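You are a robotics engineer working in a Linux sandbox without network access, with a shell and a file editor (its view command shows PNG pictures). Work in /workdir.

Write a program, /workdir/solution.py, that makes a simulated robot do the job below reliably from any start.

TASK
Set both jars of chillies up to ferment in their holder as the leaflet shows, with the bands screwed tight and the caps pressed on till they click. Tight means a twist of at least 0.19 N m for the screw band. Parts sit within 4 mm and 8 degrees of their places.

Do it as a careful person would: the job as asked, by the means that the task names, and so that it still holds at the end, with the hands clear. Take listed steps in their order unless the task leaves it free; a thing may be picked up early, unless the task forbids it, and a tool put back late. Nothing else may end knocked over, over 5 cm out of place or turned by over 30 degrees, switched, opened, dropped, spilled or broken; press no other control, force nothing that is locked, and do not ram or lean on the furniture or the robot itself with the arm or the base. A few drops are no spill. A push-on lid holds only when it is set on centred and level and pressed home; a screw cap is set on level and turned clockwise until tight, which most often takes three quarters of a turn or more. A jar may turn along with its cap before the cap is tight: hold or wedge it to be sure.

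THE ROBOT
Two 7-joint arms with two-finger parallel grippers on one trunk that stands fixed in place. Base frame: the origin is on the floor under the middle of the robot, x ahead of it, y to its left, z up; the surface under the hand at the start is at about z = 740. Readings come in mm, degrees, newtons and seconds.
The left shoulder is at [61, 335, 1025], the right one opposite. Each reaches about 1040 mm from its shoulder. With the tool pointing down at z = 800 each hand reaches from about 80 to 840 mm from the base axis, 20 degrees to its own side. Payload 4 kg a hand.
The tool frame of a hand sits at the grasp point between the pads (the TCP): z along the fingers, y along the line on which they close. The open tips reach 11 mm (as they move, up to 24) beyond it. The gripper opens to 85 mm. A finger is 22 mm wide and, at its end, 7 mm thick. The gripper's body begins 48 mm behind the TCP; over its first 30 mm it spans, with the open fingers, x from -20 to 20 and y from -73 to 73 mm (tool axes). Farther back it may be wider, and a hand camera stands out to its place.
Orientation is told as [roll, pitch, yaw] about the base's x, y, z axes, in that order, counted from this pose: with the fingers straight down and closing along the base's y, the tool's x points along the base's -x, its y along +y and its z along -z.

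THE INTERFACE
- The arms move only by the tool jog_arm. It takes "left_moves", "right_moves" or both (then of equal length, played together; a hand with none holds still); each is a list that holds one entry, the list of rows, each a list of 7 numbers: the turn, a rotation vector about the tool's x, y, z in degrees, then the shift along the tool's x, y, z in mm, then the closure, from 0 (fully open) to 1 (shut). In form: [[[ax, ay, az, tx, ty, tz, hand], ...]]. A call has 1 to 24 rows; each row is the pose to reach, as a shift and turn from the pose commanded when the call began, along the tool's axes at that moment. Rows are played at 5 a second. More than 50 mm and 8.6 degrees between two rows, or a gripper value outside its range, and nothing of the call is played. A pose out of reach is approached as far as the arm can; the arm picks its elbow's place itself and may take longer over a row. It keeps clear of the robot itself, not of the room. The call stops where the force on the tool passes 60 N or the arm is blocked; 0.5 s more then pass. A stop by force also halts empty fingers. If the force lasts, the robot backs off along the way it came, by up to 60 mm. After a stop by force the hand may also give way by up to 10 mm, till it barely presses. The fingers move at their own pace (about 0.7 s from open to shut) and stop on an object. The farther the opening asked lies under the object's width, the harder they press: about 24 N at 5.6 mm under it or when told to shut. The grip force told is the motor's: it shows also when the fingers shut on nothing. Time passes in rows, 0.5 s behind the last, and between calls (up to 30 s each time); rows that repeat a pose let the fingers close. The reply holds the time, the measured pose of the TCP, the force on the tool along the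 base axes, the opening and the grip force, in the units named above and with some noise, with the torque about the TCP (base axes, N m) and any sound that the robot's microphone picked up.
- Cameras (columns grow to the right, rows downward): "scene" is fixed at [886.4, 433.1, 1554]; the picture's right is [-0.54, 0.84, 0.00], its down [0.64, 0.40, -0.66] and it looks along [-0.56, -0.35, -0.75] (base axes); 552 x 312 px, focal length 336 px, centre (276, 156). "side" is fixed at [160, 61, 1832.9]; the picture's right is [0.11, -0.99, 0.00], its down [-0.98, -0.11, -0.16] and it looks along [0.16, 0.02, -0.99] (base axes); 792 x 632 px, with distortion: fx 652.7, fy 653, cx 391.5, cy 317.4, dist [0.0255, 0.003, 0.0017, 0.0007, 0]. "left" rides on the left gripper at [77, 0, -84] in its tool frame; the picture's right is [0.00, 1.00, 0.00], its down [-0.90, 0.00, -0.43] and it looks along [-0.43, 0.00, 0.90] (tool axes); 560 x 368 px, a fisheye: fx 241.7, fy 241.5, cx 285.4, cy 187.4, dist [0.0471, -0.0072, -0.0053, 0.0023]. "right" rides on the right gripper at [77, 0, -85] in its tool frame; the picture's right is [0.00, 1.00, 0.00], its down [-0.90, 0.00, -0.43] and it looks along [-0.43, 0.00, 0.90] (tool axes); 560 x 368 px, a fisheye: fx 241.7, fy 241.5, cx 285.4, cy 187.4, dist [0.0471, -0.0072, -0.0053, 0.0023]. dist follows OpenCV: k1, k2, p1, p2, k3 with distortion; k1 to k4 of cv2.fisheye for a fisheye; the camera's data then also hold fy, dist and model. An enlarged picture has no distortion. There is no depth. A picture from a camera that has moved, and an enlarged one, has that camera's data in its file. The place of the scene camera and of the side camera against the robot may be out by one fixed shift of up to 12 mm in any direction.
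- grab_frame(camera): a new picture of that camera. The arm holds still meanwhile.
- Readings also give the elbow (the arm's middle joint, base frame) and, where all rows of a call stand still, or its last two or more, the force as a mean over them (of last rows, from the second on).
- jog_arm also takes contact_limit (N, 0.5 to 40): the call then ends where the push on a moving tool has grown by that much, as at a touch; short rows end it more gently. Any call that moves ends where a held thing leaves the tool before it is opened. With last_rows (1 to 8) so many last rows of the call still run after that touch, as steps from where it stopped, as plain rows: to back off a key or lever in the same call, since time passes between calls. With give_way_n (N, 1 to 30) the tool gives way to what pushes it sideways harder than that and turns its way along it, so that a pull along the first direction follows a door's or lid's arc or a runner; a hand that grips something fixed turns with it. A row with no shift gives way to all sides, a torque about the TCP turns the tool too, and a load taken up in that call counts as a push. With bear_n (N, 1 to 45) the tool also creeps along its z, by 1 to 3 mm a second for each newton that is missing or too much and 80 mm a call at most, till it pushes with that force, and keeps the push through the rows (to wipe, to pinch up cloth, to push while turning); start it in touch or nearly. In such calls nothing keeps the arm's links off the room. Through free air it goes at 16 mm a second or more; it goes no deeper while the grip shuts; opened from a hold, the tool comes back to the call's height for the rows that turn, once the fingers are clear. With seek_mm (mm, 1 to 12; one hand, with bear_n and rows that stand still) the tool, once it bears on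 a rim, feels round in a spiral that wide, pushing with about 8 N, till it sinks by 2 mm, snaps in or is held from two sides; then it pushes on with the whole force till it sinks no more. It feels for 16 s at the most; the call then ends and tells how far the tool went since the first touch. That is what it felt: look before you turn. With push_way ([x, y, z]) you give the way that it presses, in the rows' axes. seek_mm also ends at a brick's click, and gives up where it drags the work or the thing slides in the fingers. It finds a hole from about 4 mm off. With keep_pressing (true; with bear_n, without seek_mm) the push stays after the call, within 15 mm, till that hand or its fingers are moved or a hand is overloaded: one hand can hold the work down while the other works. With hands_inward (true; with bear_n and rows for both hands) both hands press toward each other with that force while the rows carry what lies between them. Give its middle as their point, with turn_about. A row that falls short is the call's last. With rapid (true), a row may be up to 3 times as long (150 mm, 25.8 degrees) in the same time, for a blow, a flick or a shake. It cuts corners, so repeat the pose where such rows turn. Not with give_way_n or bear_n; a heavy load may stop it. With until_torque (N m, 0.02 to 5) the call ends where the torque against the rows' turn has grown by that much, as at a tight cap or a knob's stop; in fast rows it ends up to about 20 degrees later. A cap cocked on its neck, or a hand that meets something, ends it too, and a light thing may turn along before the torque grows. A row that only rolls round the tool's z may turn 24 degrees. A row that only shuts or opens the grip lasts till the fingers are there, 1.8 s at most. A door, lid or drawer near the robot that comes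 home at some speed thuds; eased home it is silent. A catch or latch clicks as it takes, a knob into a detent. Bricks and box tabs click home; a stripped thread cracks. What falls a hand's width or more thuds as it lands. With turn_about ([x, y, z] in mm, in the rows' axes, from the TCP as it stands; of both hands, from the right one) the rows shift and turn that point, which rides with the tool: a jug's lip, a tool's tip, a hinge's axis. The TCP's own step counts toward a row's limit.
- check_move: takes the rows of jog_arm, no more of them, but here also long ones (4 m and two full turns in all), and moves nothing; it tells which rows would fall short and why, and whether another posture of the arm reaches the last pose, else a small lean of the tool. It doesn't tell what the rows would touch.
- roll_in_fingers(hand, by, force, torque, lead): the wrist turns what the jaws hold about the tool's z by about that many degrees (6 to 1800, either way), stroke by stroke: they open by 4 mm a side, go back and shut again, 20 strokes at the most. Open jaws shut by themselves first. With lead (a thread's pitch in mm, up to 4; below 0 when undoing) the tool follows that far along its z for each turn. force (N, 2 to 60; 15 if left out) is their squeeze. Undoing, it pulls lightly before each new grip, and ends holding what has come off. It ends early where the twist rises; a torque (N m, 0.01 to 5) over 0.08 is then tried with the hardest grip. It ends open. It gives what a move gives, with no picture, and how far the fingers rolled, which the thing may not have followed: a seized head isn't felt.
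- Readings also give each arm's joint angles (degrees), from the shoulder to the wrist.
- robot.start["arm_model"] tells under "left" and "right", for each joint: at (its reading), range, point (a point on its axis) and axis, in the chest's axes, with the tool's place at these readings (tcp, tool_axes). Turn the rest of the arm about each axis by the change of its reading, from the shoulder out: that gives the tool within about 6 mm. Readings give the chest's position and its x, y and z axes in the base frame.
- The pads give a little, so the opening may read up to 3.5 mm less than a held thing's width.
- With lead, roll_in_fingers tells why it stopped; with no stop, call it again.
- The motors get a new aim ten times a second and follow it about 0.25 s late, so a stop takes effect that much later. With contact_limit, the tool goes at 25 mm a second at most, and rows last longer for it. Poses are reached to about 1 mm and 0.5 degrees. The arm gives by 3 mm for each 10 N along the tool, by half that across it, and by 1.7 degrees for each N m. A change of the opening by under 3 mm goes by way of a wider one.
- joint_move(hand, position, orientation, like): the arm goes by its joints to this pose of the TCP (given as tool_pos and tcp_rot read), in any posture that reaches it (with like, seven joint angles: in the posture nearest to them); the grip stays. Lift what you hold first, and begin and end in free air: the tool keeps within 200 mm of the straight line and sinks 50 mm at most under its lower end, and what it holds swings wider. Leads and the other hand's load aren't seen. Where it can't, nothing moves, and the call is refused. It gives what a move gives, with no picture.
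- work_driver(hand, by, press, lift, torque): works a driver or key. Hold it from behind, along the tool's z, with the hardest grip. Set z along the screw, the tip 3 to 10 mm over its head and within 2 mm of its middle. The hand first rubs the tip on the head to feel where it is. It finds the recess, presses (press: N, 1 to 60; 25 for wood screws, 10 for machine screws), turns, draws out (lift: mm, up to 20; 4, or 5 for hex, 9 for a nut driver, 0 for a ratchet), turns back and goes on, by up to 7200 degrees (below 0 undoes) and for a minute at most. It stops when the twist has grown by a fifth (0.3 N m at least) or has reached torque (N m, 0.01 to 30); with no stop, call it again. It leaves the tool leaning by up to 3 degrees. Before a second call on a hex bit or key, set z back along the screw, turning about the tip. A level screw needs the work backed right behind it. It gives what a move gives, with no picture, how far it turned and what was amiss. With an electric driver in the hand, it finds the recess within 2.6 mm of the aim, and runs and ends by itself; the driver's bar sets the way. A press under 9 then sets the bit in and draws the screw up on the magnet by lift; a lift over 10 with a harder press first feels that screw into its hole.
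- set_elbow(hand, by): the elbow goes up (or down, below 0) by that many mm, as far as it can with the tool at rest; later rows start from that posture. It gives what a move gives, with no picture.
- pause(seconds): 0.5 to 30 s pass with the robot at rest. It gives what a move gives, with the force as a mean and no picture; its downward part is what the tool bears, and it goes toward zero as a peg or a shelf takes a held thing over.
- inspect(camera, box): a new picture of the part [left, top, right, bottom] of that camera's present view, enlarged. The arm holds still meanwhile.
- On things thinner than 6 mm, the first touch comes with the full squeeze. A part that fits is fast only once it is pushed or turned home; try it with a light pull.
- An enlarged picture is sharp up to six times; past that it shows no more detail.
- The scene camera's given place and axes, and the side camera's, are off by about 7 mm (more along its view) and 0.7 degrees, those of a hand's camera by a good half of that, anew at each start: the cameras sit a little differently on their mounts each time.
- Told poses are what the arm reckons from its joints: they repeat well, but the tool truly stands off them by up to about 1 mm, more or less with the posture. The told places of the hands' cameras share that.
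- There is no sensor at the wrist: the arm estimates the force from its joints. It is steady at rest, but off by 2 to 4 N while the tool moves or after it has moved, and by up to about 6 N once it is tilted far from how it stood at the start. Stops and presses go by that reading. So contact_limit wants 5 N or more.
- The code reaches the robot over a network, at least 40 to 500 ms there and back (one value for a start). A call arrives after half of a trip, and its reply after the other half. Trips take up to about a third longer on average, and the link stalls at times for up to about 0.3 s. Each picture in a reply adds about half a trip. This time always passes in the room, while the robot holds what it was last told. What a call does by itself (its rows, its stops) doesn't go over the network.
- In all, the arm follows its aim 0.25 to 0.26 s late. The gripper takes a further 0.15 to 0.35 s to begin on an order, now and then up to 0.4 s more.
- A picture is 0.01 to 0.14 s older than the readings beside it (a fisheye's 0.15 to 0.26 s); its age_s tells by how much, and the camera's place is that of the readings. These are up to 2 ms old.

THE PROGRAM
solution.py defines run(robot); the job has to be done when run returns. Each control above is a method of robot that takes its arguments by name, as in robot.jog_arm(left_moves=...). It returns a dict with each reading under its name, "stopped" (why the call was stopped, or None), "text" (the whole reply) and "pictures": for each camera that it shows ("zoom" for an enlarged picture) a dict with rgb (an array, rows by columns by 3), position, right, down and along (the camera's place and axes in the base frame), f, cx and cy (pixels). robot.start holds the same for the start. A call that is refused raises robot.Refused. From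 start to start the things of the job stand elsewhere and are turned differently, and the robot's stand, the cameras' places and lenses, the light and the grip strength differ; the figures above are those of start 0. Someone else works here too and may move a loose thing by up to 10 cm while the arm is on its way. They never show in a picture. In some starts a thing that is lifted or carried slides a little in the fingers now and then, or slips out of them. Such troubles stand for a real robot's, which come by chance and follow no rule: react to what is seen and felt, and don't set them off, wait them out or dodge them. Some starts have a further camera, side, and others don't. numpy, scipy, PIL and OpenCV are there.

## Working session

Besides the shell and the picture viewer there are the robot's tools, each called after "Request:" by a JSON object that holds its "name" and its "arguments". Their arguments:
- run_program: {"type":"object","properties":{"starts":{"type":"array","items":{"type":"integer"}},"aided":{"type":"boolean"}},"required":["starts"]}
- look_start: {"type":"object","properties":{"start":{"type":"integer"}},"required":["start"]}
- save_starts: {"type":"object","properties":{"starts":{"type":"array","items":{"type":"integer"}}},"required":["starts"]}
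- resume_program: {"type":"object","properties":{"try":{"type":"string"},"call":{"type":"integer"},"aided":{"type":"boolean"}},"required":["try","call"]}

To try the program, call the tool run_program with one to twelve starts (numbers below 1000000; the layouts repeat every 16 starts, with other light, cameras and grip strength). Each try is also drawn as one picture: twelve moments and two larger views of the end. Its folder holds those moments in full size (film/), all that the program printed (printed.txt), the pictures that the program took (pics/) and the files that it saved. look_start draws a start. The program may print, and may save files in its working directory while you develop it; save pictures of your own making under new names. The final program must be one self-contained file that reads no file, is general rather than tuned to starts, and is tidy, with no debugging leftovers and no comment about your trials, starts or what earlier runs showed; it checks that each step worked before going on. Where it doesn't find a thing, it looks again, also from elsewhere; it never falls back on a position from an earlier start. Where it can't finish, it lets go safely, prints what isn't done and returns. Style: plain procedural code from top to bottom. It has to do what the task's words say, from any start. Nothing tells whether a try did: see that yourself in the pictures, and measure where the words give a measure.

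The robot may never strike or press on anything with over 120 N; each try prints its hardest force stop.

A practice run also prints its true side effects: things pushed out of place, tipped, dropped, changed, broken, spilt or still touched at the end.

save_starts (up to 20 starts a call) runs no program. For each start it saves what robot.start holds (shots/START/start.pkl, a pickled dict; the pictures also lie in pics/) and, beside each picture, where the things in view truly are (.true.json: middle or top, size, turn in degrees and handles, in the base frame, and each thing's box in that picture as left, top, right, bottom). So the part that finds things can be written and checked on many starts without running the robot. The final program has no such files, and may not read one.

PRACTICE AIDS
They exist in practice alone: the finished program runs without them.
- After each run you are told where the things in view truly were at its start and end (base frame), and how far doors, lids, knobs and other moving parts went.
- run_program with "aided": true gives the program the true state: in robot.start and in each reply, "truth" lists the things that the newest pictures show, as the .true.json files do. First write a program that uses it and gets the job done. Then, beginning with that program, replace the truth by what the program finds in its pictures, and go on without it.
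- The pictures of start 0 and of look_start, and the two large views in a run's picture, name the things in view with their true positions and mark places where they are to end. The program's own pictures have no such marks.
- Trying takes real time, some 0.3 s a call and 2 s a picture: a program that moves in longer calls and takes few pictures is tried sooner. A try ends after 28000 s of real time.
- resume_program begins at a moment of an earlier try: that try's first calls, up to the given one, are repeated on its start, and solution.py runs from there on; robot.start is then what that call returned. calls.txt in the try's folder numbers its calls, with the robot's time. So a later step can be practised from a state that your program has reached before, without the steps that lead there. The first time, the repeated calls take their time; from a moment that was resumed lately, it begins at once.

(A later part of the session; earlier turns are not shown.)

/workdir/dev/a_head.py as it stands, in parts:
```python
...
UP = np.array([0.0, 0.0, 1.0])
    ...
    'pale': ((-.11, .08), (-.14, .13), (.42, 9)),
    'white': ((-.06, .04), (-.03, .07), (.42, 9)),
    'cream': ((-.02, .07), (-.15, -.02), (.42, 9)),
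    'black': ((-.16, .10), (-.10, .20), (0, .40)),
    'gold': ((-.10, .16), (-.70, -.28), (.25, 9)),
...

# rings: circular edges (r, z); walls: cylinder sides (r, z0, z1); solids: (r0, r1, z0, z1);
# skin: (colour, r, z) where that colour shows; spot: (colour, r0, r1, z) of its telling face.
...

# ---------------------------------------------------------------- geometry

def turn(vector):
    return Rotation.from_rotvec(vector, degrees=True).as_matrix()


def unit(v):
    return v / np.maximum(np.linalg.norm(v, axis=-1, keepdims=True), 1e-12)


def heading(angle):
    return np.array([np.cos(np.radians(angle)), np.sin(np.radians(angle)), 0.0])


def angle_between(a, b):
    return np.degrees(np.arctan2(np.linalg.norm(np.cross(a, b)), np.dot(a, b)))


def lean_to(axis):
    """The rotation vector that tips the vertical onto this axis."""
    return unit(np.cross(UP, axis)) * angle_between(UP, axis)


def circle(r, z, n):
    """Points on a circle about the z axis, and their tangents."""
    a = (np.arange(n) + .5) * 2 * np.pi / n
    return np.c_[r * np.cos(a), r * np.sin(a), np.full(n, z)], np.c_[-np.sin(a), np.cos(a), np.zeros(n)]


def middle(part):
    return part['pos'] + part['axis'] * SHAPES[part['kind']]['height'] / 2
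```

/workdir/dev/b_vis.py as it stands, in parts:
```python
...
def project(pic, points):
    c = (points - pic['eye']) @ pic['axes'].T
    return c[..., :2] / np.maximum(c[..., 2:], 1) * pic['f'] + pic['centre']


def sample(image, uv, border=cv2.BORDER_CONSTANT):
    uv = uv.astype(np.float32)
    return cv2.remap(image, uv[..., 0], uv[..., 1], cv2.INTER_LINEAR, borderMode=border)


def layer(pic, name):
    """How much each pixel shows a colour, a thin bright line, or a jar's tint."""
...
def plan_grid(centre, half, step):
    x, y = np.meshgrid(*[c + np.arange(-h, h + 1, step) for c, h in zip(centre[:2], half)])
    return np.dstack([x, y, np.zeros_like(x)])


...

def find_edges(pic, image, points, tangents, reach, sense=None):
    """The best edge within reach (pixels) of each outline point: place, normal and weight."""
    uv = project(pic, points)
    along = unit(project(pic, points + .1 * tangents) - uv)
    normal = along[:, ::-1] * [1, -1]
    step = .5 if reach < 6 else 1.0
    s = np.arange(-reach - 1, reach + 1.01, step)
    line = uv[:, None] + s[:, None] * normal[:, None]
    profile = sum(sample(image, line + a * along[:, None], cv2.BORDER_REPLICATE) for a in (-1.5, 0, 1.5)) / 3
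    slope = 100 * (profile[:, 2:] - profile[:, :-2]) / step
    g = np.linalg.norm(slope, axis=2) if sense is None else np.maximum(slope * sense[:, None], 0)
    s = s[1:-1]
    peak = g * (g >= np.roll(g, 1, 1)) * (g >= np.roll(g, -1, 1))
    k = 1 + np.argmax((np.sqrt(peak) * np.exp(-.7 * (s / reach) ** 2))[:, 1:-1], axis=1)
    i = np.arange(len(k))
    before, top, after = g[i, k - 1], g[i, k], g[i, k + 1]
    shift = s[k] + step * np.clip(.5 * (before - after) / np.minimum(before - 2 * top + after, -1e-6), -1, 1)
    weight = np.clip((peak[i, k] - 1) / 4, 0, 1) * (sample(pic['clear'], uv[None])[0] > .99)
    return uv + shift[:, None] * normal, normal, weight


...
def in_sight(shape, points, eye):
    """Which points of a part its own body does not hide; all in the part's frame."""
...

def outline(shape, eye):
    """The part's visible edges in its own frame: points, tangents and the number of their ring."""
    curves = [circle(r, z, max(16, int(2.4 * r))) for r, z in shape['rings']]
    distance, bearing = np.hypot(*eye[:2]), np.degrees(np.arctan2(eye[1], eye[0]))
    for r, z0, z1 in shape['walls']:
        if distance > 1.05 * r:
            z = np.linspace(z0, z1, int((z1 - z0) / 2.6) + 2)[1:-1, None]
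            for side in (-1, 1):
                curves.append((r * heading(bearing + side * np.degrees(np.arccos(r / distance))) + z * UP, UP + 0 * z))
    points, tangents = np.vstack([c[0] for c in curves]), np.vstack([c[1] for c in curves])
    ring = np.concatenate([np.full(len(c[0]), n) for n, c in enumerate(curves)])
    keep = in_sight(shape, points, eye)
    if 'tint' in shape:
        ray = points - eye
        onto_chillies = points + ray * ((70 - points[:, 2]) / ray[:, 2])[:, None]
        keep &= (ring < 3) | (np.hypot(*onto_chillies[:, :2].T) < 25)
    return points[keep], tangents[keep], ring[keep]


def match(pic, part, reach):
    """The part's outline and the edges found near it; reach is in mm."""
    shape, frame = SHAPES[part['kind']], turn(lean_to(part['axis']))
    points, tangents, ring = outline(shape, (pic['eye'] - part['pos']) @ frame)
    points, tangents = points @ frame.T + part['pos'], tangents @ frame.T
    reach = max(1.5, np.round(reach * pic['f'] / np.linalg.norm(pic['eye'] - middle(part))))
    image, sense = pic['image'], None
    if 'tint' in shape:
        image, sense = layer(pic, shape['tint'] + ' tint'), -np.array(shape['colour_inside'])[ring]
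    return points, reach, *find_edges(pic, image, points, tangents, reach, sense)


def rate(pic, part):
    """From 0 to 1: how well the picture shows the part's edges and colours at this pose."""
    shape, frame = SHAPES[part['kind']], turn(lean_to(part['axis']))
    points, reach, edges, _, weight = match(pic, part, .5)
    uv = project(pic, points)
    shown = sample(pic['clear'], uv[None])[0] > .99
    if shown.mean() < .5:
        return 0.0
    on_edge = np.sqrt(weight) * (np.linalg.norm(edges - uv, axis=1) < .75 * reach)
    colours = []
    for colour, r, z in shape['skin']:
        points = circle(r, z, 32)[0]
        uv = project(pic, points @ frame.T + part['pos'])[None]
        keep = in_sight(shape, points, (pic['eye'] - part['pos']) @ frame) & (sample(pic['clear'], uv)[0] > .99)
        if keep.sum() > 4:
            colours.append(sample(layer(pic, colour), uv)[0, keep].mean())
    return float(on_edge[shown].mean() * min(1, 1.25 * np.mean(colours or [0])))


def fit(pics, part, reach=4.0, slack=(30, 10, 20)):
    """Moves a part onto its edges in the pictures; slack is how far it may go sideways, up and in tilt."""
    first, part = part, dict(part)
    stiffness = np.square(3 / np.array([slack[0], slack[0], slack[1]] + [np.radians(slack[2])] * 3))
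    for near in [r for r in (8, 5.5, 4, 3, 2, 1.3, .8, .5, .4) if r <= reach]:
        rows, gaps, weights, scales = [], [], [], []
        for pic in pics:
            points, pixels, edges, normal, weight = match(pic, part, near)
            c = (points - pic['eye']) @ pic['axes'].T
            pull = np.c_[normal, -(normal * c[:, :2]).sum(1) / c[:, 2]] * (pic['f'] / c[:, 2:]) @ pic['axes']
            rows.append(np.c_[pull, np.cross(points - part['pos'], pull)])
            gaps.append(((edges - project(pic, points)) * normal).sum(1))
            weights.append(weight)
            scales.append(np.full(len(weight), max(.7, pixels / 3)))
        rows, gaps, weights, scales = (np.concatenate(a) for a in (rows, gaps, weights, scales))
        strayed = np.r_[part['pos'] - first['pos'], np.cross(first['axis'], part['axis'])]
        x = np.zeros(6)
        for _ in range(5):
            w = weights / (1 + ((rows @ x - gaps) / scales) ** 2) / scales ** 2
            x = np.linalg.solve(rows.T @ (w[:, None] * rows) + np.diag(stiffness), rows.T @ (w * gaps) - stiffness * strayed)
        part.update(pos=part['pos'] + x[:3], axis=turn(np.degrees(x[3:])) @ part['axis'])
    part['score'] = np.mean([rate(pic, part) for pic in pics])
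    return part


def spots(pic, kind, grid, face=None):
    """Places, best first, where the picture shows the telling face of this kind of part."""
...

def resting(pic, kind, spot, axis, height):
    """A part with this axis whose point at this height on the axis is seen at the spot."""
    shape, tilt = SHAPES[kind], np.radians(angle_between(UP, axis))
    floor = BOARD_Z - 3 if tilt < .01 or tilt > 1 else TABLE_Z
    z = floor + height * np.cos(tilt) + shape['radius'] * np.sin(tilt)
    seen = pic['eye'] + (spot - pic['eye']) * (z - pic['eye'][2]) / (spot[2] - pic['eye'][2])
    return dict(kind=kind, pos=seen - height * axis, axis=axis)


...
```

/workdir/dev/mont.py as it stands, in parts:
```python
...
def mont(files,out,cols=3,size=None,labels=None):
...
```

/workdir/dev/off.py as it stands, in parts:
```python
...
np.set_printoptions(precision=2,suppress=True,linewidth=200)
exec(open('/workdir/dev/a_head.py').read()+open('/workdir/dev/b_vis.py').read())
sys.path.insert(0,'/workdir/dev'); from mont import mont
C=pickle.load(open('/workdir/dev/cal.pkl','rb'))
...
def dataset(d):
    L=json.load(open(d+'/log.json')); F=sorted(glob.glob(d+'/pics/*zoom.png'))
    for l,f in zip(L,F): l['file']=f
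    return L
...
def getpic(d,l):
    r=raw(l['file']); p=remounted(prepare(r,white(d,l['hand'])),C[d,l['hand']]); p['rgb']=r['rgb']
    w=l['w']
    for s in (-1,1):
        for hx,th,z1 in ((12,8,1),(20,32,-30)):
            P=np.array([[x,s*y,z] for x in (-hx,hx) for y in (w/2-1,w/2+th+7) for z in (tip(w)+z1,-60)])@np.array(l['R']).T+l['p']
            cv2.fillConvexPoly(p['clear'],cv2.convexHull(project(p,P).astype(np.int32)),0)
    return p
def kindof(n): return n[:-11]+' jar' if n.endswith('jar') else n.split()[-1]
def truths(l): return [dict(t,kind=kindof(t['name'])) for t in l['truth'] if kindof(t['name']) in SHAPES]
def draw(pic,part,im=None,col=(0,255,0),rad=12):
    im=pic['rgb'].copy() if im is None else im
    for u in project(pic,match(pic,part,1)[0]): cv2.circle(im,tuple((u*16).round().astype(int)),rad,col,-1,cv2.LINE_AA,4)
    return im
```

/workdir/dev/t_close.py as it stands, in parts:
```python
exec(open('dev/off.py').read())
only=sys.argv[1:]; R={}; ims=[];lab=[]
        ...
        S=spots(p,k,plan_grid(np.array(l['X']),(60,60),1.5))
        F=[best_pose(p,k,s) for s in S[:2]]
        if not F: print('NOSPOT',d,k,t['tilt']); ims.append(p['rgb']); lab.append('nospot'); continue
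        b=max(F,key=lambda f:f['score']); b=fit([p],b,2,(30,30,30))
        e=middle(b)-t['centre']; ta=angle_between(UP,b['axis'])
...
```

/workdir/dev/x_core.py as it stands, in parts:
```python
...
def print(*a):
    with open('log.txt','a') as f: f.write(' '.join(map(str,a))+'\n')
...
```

```bash
cd /workdir; sed -i "s/-np.array(shape\['colour_inside'\])\[ring\]/np.array(shape['colour_inside'])[ring]/" dev/b_vis.py; python3 dev/t_close.py jar weight cap bell
```

```text
004_start0 red jar [-2.92 11.04  5.51] tilt 14.7/0 score 0.26
004_start0 cap [-4.21  1.04 -0.41] tilt 1.0/0 score 0.99
004_start0 green jar [ 1.05 11.61  6.48] tilt 15.6/0 score 0.23
004_start0 bell [ 3.49 -0.06  0.62] tilt 97.3/89 score 0.75
004_start0 weight [-43.6   34.91   5.12] tilt 5.8/17 score 0.17
004_start12 green jar [ -0.64   4.54 -12.4 ] tilt 14.8/0 score 0.28
004_start3 red jar [11.49 11.48  9.34] tilt 16.4/14 score 0.27
004_start3 cap [0.6  3.05 6.47] tilt 21.9/23 score 0.97
005_start1 weight [ 2.24 -0.27  0.87] tilt 0.2/0 score 0.95
005_start1 red jar [ 0.68  4.41 -5.29] tilt 19.9/0 score 0.28
005_start1 green jar [ 1.29 -9.47  9.05] tilt 12.3/0 score 0.19
005_start1 bell [ 2.45  0.2  -0.24] tilt 0.4/0 score 0.95
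005_start10 bell [  0.27 -12.48  10.16] tilt 3.0/89 score 0.53
005_start10 red jar [ 0.32 -9.8   4.21] tilt 15.3/0 score 0.37
005_start10 weight [0.15 2.49 0.3 ] tilt 0.3/0 score 0.96
005_start10 green jar [ -1.38 -11.37  12.09] tilt 15.6/0 score 0.36
005_start11 red jar [  0.12 -11.3    8.98] tilt 14.8/0 score 0.39
005_start11 green jar [-0.    0.24  1.73] tilt 0.2/0 score 0.60
005_start11 bell [ 4.96 -0.07  0.22] tilt 92.1/89 score 0.77
005_start13 red jar [-2.28 14.36  2.93] tilt 1.2/0 score 0.15
005_start13 green jar [-0.33 -4.13 -4.18] tilt 14.7/0 score 0.36
005_start15 red jar [  0.26 -10.49   7.7 ] tilt 13.4/0 score 0.37
005_start15 green jar [ -0.83 -13.7   -7.5 ] tilt 13.6/0 score 0.25
005_start2 red jar [4.17 1.58 1.47] tilt 14.6/0 score 0.16
005_start7 green jar [ 0.16 -3.88 -6.75] tilt 17.0/0 score 0.30
red jar 9 med [ 0.26  1.58  4.21 14.64  0.28  0.17] mad [ 0.61 14.66  4.48  1.87  0.15  0.02] minscore 0.15
weight 20 med [0.08 0.04 0.71 0.17 0.95 0.03] mad [0.46 0.94 0.74 0.11 0.02 0.01] minscore 0.17
cap 20 med [-0.38  0.13  0.58  1.15  0.99  0.03] mad [1.14 1.1  0.57 0.2  0.02 0.01] minscore 0.97
green jar 9 med [-0.   -3.88 -0.85 14.73  0.3   0.16] mad [0.94 8.27 9.85 1.63 0.1  0.02] minscore 0.19
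bell 20 med [ 0.24 -0.02 -0.29  0.27  0.94  0.03] mad [1.26 0.68 0.79 0.24 0.04 0.  ] minscore 0.53
```

View /tmp/m.png

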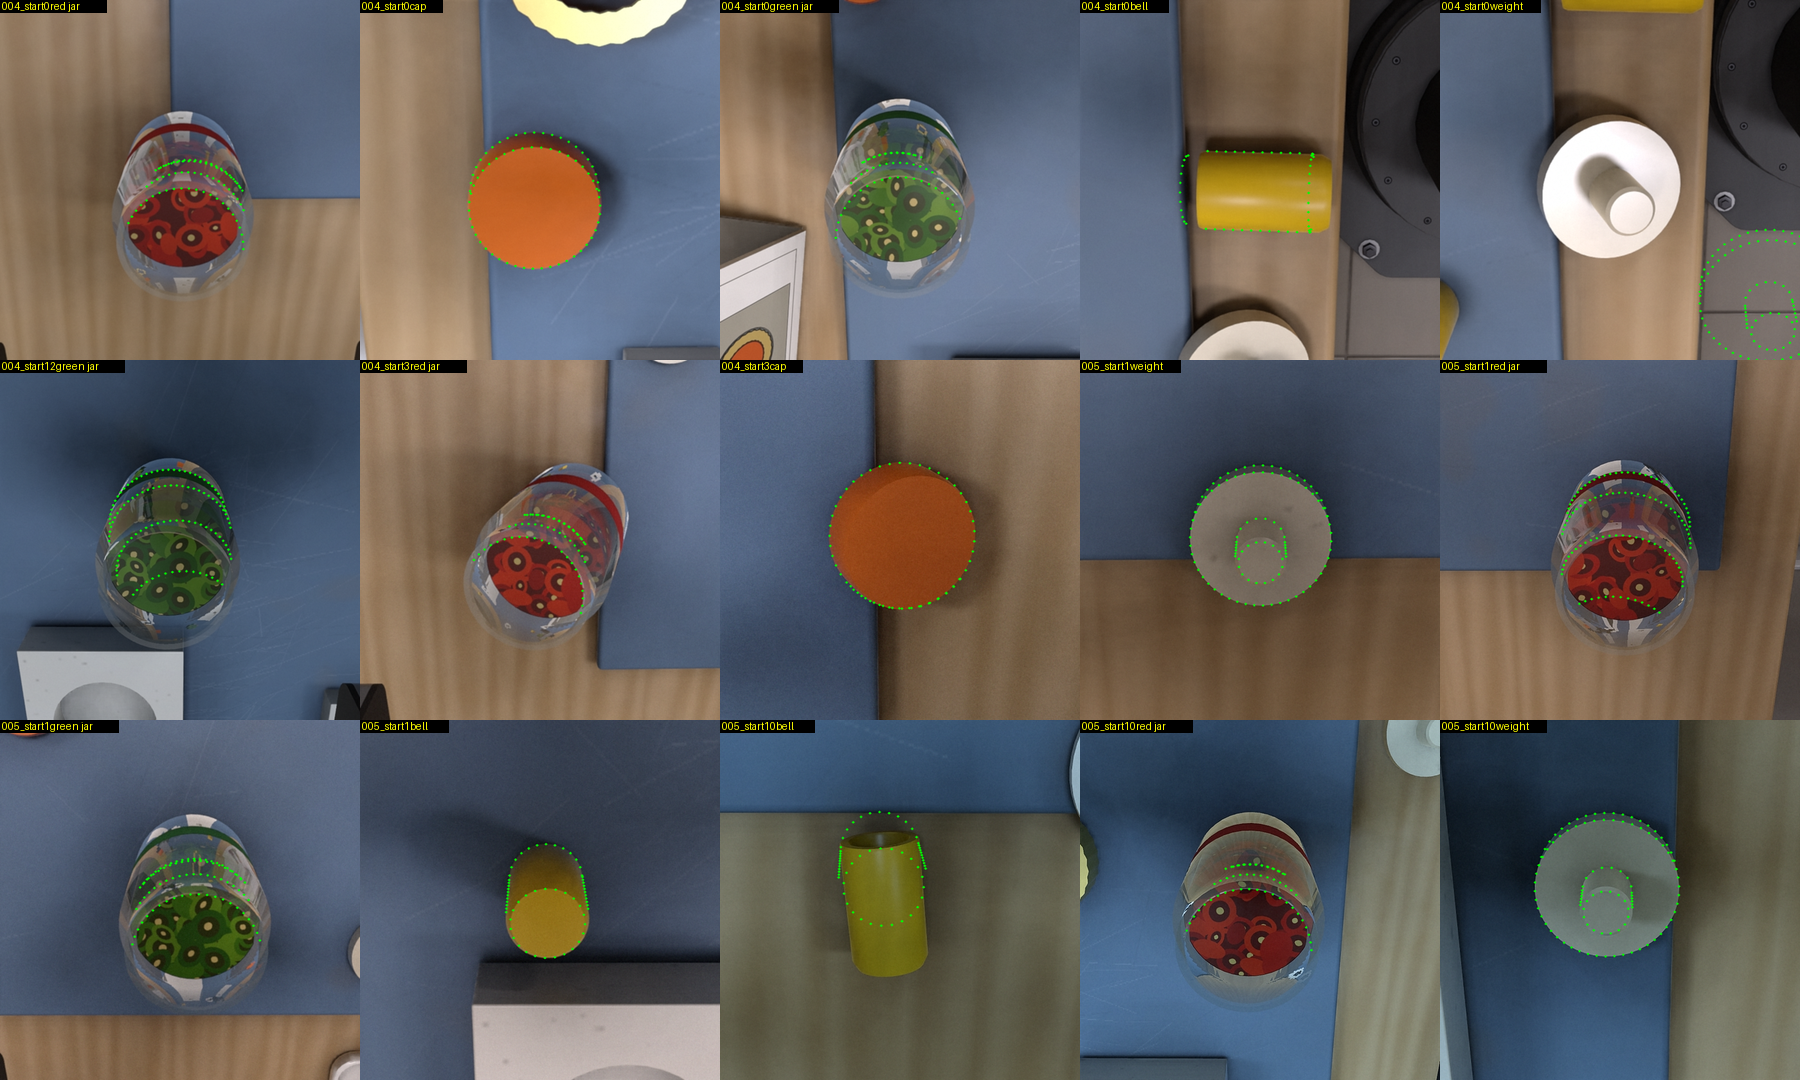

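```bash
cd /workdir; python3 - <<'EOF'
import re
s=open('dev/a_head.py').read()
a=s.index('# rings: circular'); b=s.index('# ---------------------------------------------------------------- geometry')
s=s[:a]+'''# profile: the outer contour (r, z); rings: circular edges (r, z); walls: cylinder sides (r, z0, z1);
# solids: what hides edges (r0, r1, z0, z1); skin: (colour, r, z); spot: the telling face (colour, r0, r1, z).
JAR = dict(profile=[(27, 0), (29.1, 3), (29.1, 80), (24.5, 100)], walls=[],
           rings=[(29.2, 30), (29.2, 46), (25.5, 70), (21.5, 100)], colour_inside=[1, -1, 1, 1],
           solids=[(0, 29.1, 0, 70), (21.5, 25.4, 71, 100)])
SHAPES = {
    'red jar': dict(JAR, tint='red tint', skin=[('red', 29.2, 38), ('red', 12, 70)], spot=('red', 0, 20, 62)),
    'green jar': dict(JAR, tint='green tint', skin=[('green', 29.2, 38), ('green', 12, 70)], spot=('green', 0, 20, 62)),
    'weight': dict(profile=[(19.1, 0), (20.5, 1.4), (20.5, 9), (7, 9), (7, 26)], walls=[(7, 9, 25)],
                   rings=[(20.5, 9), (20.5, 1.4), (6, 26), (7, 9)], solids=[(0, 20.5, 1.4, 9), (0, 7, 9, 25)],
                   skin=[('pale', 17, 9), ('pale', 3, 26)], spot=('pale', 0, 18, 9)),
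    'lid': dict(profile=[(21, 0), (24.4, 6), (24.4, 9), (10, 9), (10, 24)], walls=[(10, 9, 24)],
                rings=[(24.4, 9), (24.4, 6), (10, 24), (10, 9)], solids=[(0, 24.4, 6, 9), (0, 10, 9, 24)],
                skin=[('pale', 20, 9), ('black', 6, 24)], spot=('black', 0, 9, 18)),
    'band': dict(profile=[(28.3, 0), (27.9, 16)], walls=[],
                 rings=[(27.85, 16), (19.8, 16), (28.3, 0)], solids=[(19.8, 27.9, 0, 16)],
                 skin=[('gold', 22.5, 16), ('gold', 25.5, 16)], spot=('gold', 21, 27, 16)),
    'cup': dict(profile=[(4.7, 0), (4.7, 12), (16, 17), (16, 66)], walls=[(16, 17, 66)],
                rings=[(15.9, 66), (14, 66), (4.05, 61), (16, 17)], solids=[(14, 16, 17, 66)],
                skin=[('pale', 15, 66), ('pale', 2, 61)], spot=('ridge', 13.5, 16.5, 66)),
    'bell': dict(profile=[(10.9, 0), (10.9, 36)], walls=[(10.9, 2, 33)],
                 rings=[(9.6, 36), (10.9, 1)], solids=[(0, 10.9, 1, 33), (0, 9.6, 0, 36)],
                 skin=[('yellow', 6, 36), ('yellow', 10.9, 26)], spot=('yellow', 0, 9, 28)),
    'cap': dict(profile=[(19.5, 0), (19, 12)], walls=[],
                rings=[(18.95, 12), (19.5, 0)], solids=[(0, 19, 0, 12)],
                skin=[('orange', 8, 12), ('orange', 16, 12)], spot=('orange', 0, 17, 12)),
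}


'''+s[b:]
s=s.replace("""    'white': ((-.06, .04), (-.03, .07), (.42, 9)),
    'cream': ((-.02, .07), (-.15, -.02), (.42, 9)),
""","")
a=s.index('def middle')
s=s[:a]+'''def height(kind):
    return SHAPES[kind]['profile'][-1][1]


def radius(kind):
    return max(r for r, _ in SHAPES[kind]['profile'])


def middle(part):
    return part['pos'] + part['axis'] * height(part['kind']) / 2


def tilt(part):
    return angle_between(UP, part['axis'])


def surface(part):
    """Points all over the outside of a part."""
    profile = np.array(SHAPES[part['kind']]['profile'], float)
    rings = np.vstack([np.linspace(a, b, int(np.linalg.norm(b - a) / 7) + 2) for a, b in zip(profile, profile[1:])])
    return np.vstack([circle(r, z, 24)[0] for r, z in rings]) @ turn(lean_to(part['axis'])).T + part['pos']


'''
open('dev/a_head.py','w').write(s)
s=open('dev/b_vis.py').read()
a=s.index('def find_edges'); b=s.index('    step = .5 if reach')
s=s[:a]+'''def across(pic, points, tangents):
    """Where outline points lie in the picture, with the directions along and across the outline."""
    uv = project(pic, points)
    along = unit(project(pic, points + .1 * tangents) - uv)
    return uv, along, along[:, ::-1] * [1, -1]


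def contrast(difference, sense):
    return np.linalg.norm(difference, axis=2) if sense is None else np.maximum(difference * sense[:, None], 0)


def find_edges(pic, points, tangents, image, sense, reach):
    """The best edge within reach (pixels) of each outline point: place, normal and weight."""
    uv, along, normal = across(pic, points, tangents)
'''+s[b:]
s=s.replace("""    slope = 100 * (profile[:, 2:] - profile[:, :-2]) / step
    g = np.linalg.norm(slope, axis=2) if sense is None else np.maximum(slope * sense[:, None], 0)
""","""    g = 100 * contrast(profile[:, 2:] - profile[:, :-2], sense) / step
""")
a=s.index('def outline'); b=s.index('def rate')
s=s[:a]+'''def outline(pic, part):
    """The part's visible edges (points, tangents), the image that shows them, and their sense in it."""
    shape, frame = SHAPES[part['kind']], turn(lean_to(part['axis']))
    eye = (pic['eye'] - part['pos']) @ frame
    curves = [circle(r, z, max(16, int(2.4 * r))) for r, z in shape['rings']]
    distance, bearing = np.hypot(*eye[:2]), np.degrees(np.arctan2(eye[1], eye[0]))
    for r, z0, z1 in shape['walls']:
        if distance > 1.05 * r:
            z = np.linspace(z0, z1, int((z1 - z0) / 2.6) + 2)[1:-1, None]
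            for side in (-1, 1):
                curves.append((r * heading(bearing + side * np.degrees(np.arccos(r / distance))) + z * UP, UP + 0 * z))
    points, tangents = np.vstack([c[0] for c in curves]), np.vstack([c[1] for c in curves])
    keep, image, sense = in_sight(shape, points, eye), pic['image'], None
    if 'tint' in shape:
        # The rim of a jar's mouth is a colour edge only where the chillies lie behind it.
        behind = eye + (points - eye) * ((70 - eye[2]) / (points[:, 2:] - eye[2]))
        keep &= (points[:, 2] < 90) | (np.hypot(*behind[:, :2].T) < 25)
        image, sense = layer(pic, shape['tint']), np.repeat(shape['colour_inside'], [len(c[0]) for c in curves])[keep]
    return points[keep] @ frame.T + part['pos'], tangents[keep] @ frame.T, image, sense


def pixels_per_mm(pic, part):
    return pic['f'] / np.linalg.norm(pic['eye'] - middle(part))


def match(pic, part, reach):
    """The part's outline points and the edges found within reach (mm) of them."""
    curve, pixels = outline(pic, part), max(1.5, np.round(reach * pixels_per_mm(pic, part)))
    return curve[0], pixels, *find_edges(pic, *curve, pixels)


def slide(pic, part, span):
    """The part shifted on the level, by up to span, to where its outline meets the most contrast."""
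    points, tangents, image, sense = outline(pic, part)
    shifts = plan_grid((0, 0), (span, span), 1.5).reshape(-1, 3)
    uv = project(pic, points[:, None] + shifts)
    step = across(pic, points, tangents)[2][:, None] * 1.2 * pixels_per_mm(pic, part)
    votes = contrast(sample(image, uv + step, cv2.BORDER_REPLICATE) - sample(image, uv - step, cv2.BORDER_REPLICATE), sense)
    return dict(part, pos=part['pos'] + shifts[np.argmax((np.minimum(votes, .15) * sample(pic['clear'], uv)).sum(0))])


'''+s[b:]
s=s.replace("def fit(pics, part, reach=4.0,","def fit(pics, part, reach=3.0,")
a=s.index('def resting')
s=s[:a]+'''def hover_gap(ground, part):
    """How far the part floats above the ground under it; negative if it sinks in."""
    points = surface(part)
    return (points[:, 2] - ground(points)).min()


def resting(pic, ground, kind, spot, axis, seen):
    """A part on the ground with this axis, whose point at the height seen lies behind the spot."""
    part, ray = dict(kind=kind, pos=spot - seen * axis, axis=axis), spot - pic['eye']
    low = surface(part)
    low = low[np.argmin(low[:, 2])]
    return dict(part, pos=part['pos'] + ray * (ground(low[None])[0] - low[2]) / ray[2])


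def best_pose(pic, ground, kind, spot):
    """The best fit of a part seen at the spot: standing, tipped on an edge or lying."""
    axes = [UP]
    if kind in ('bell', 'cup'):
        axes += [heading(way) for way in range(0, 180 if kind == 'bell' else 360, 30)]
    else:
        axes += [turn((15 if 'jar' in kind else 22) * heading(way)) @ UP for way in range(0, 360, 45)]
    best = dict(score=-1)
    for axis in axes:
        seen = SHAPES[kind]['spot'][3] if axis[2] else height(kind) / 2
        part = slide(pic, resting(pic, ground, kind, spot, axis, seen), 12)
        part = fit([pic], part, 3, (30, 3, 3 if axis is UP else 10))
        part['score'] -= min(.15, .025 * max(0, abs(hover_gap(ground, part)) - 2)) + .03 * (axis is not UP)
        best = max(best, part, key=lambda p: p['score'])
        if best['score'] > .88 and axis is UP:
            break
    return best


'''
open('dev/b_vis.py','w').write(s)
s=open('dev/off.py').read()
s+='''
def trueground(d):
    c=C[d,'left'][6:9]-[50,0,0]
    return lambda P: np.where((abs(P[:,0]-c[0])<160)&(abs(P[:,1]-c[1])<380),750.,740.)
'''
open('dev/off.py','w').write(s)
s=open('dev/t_close.py').read()
s=s.replace("best_pose(p,k,s)","best_pose(p,trueground(d),k,s)").replace("b=fit([p],b,2,(30,30,30))","b=fit([p],b,1.3,(30,3,10))").replace(">2.2",">3")
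open('dev/t_close.py','w').write(s)
EOF
python3 dev/t_close.py
```

```text
004_start0 red jar [-0.52  0.85 -7.31] tilt 0.5/0 score 0.49
004_start0 band [-3.63 -0.64 -0.5 ] tilt 0.2/0 score 0.99
004_start0 cap [-4.21  1.04 -0.43] tilt 1.0/0 score 0.99
004_start0 cap [0.34 1.64 8.32] tilt 23.2/0 score 0.92
004_start0 green jar [-0.03 -1.2  -0.11] tilt 0.3/0 score 0.54
NOSPOT runs/004_start12 cup 90
004_start3 cap [0.38 3.25 6.3 ] tilt 19.0/23 score 0.97
005_start10 bell [-0.39  0.58  0.44] tilt 84.0/89 score 0.98
005_start10 green jar [-0.04 -1.57 -6.23] tilt 0.7/0 score 0.58
005_start13 red jar [-7.19 18.02  5.4 ] tilt 16.8/0 score 0.17
005_start13 weight [-0.94  2.67  0.37] tilt 15.8/0 score 0.85
005_start2 red jar [ 1.93  0.42 -1.28] tilt 0.1/0 score 0.44
red jar 9 med [0.61 0.42 0.1  0.52 0.64 0.19] mad [0.47 0.87 0.82 0.22 0.08 0.02] minscore 0.17
cup 19 med [-0.28  0.57 -0.11  0.4   1.    0.05] mad [0.76 0.74 0.34 0.15 0.   0.01] minscore 0.99
lid 20 med [-0.01  0.25 -0.09  0.23  0.97  0.16] mad [0.48 1.03 0.41 0.14 0.01 0.18] minscore 0.94
band 20 med [-0.01 -0.23  0.35  0.43  0.99  0.03] mad [0.7  0.71 0.18 0.16 0.01 0.01] minscore 0.83
weight 20 med [0.09 0.04 0.67 0.18 0.95 0.11] mad [0.47 1.01 0.64 0.1  0.02 0.11] minscore 0.85
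cap 20 med [-0.38  0.23  0.55  1.15  0.99  0.03] mad [1.12 1.14 0.54 0.24 0.02 0.01] minscore 0.92
green jar 9 med [-0.03 -0.28  0.28  0.3   0.69  0.17] mad [0.16 1.36 0.8  0.13 0.11 0.04] minscore 0.54
bell 20 med [ 0.13  0.17 -0.38  0.3   0.95  0.03] mad [0.81 0.87 0.86 0.19 0.04 0.01] minscore 0.76
```

View /tmp/m.png

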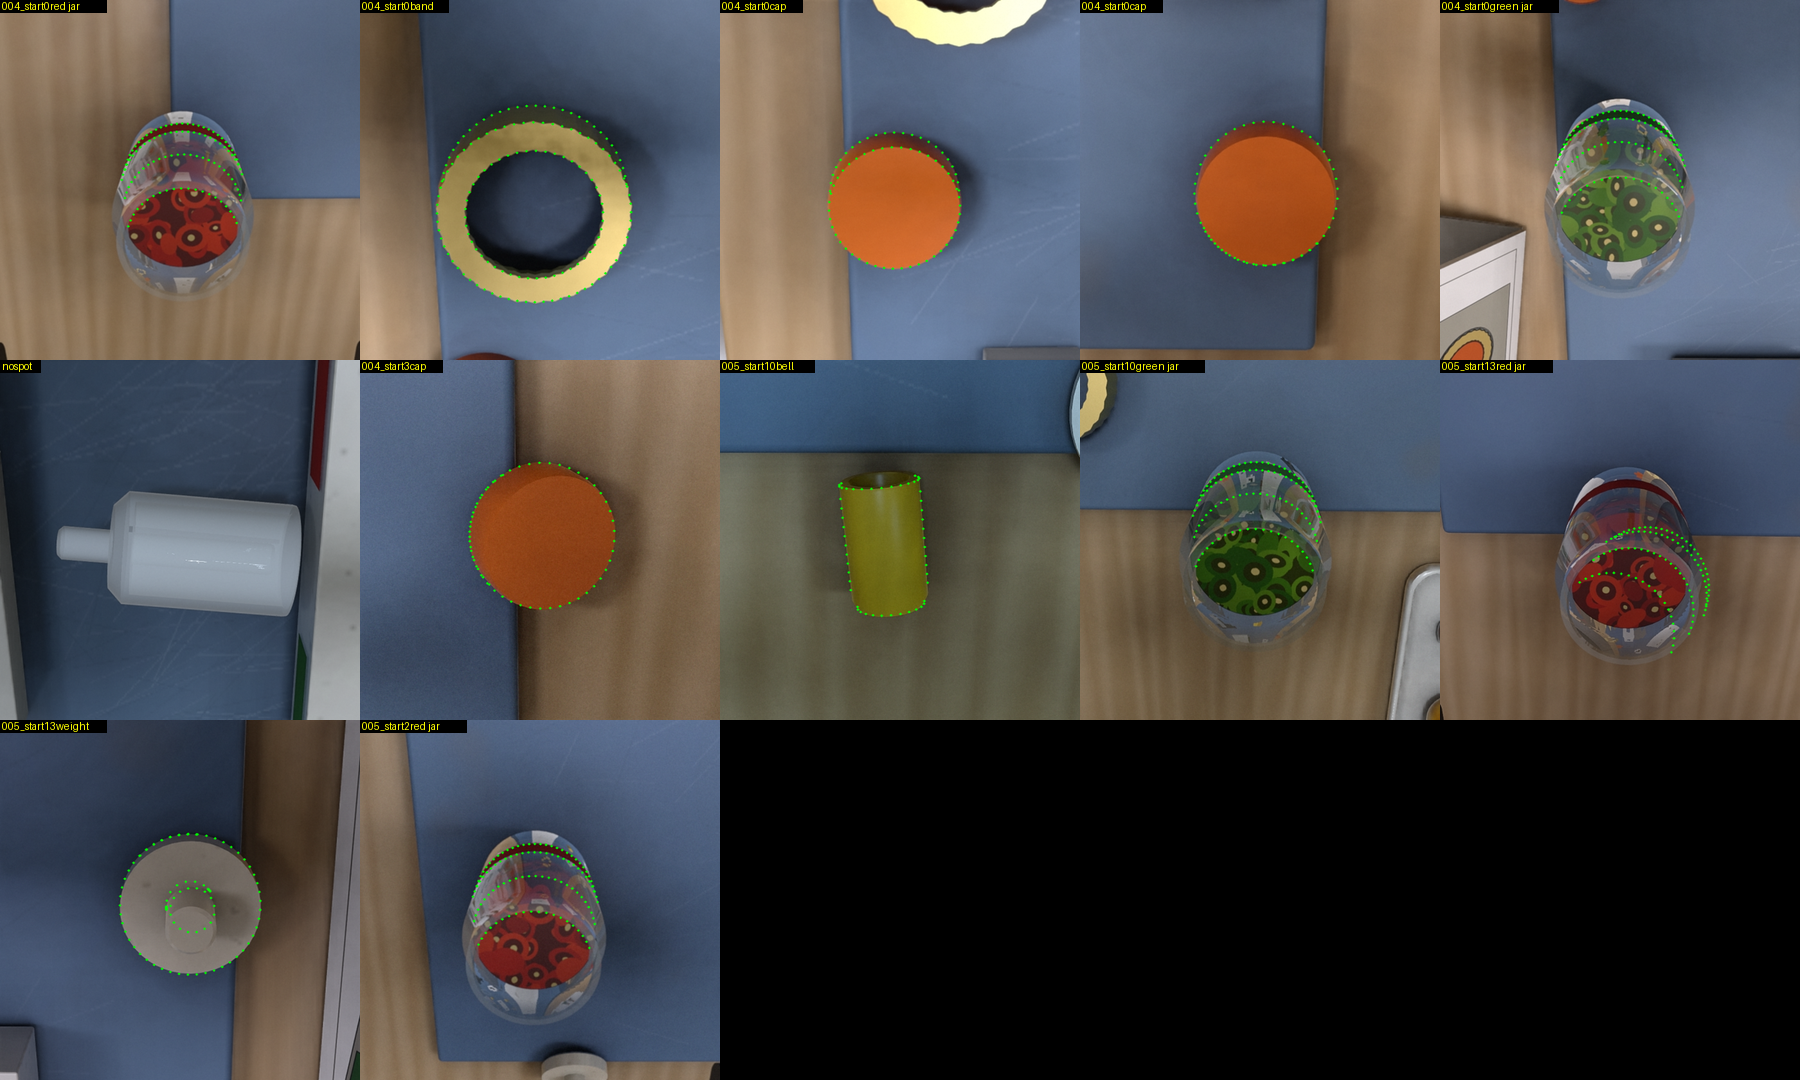

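```bash
cd /workdir; cat > dev/t_j.py <<'EOF'
exec(open('dev/off.py').read())
ims=[]
for d,k in [('runs/004_start0','red jar'),('runs/005_start13','red jar'),('runs/005_start10','green jar'),('runs/004_start0','green jar'),('runs/005_start2','red jar')]:
    l=[l for l in dataset(d) if kindof(l['tag'])==k][0]; t=[t for t in truths(l) if t['kind']==k][0]; p=getpic(d,l)
    part=dict(kind=k,pos=np.array(t['centre'])-50*UP,axis=UP)
    g=np.dstack([np.clip(layer(p,k[:-3]+'tint')*500,0,255).astype(np.uint8)]*3)
    ims.append(draw(p,part,g,rad=22)); print(rate(p,part), spots(p,k,plan_grid(np.array(l['X']),(60,60),1.5)), t['centre'])
mont(ims,'/tmp/m2.png',5,400)
EOF
python3 dev/t_j.py
```

```text
0.16053581040246354 [array([574. , 429.5, 809. ])] [574.0, 419.0, 800.0]
0.1819408243072174 [array([530.5, 545.5, 809. ])] [532.0, 532.0, 800.0]
0.6267990994360311 [array([ 475.5, -380. ,  809. ])] [474.0, -368.0, 800.0]
0.04676446978983794 [array([ 548.5, -162.5,  809. ])] [547.0, -173.0, 800.0]
0.11386253039042155 [array([571., 335., 809.])] [568.0, 323.0, 800.0]
```

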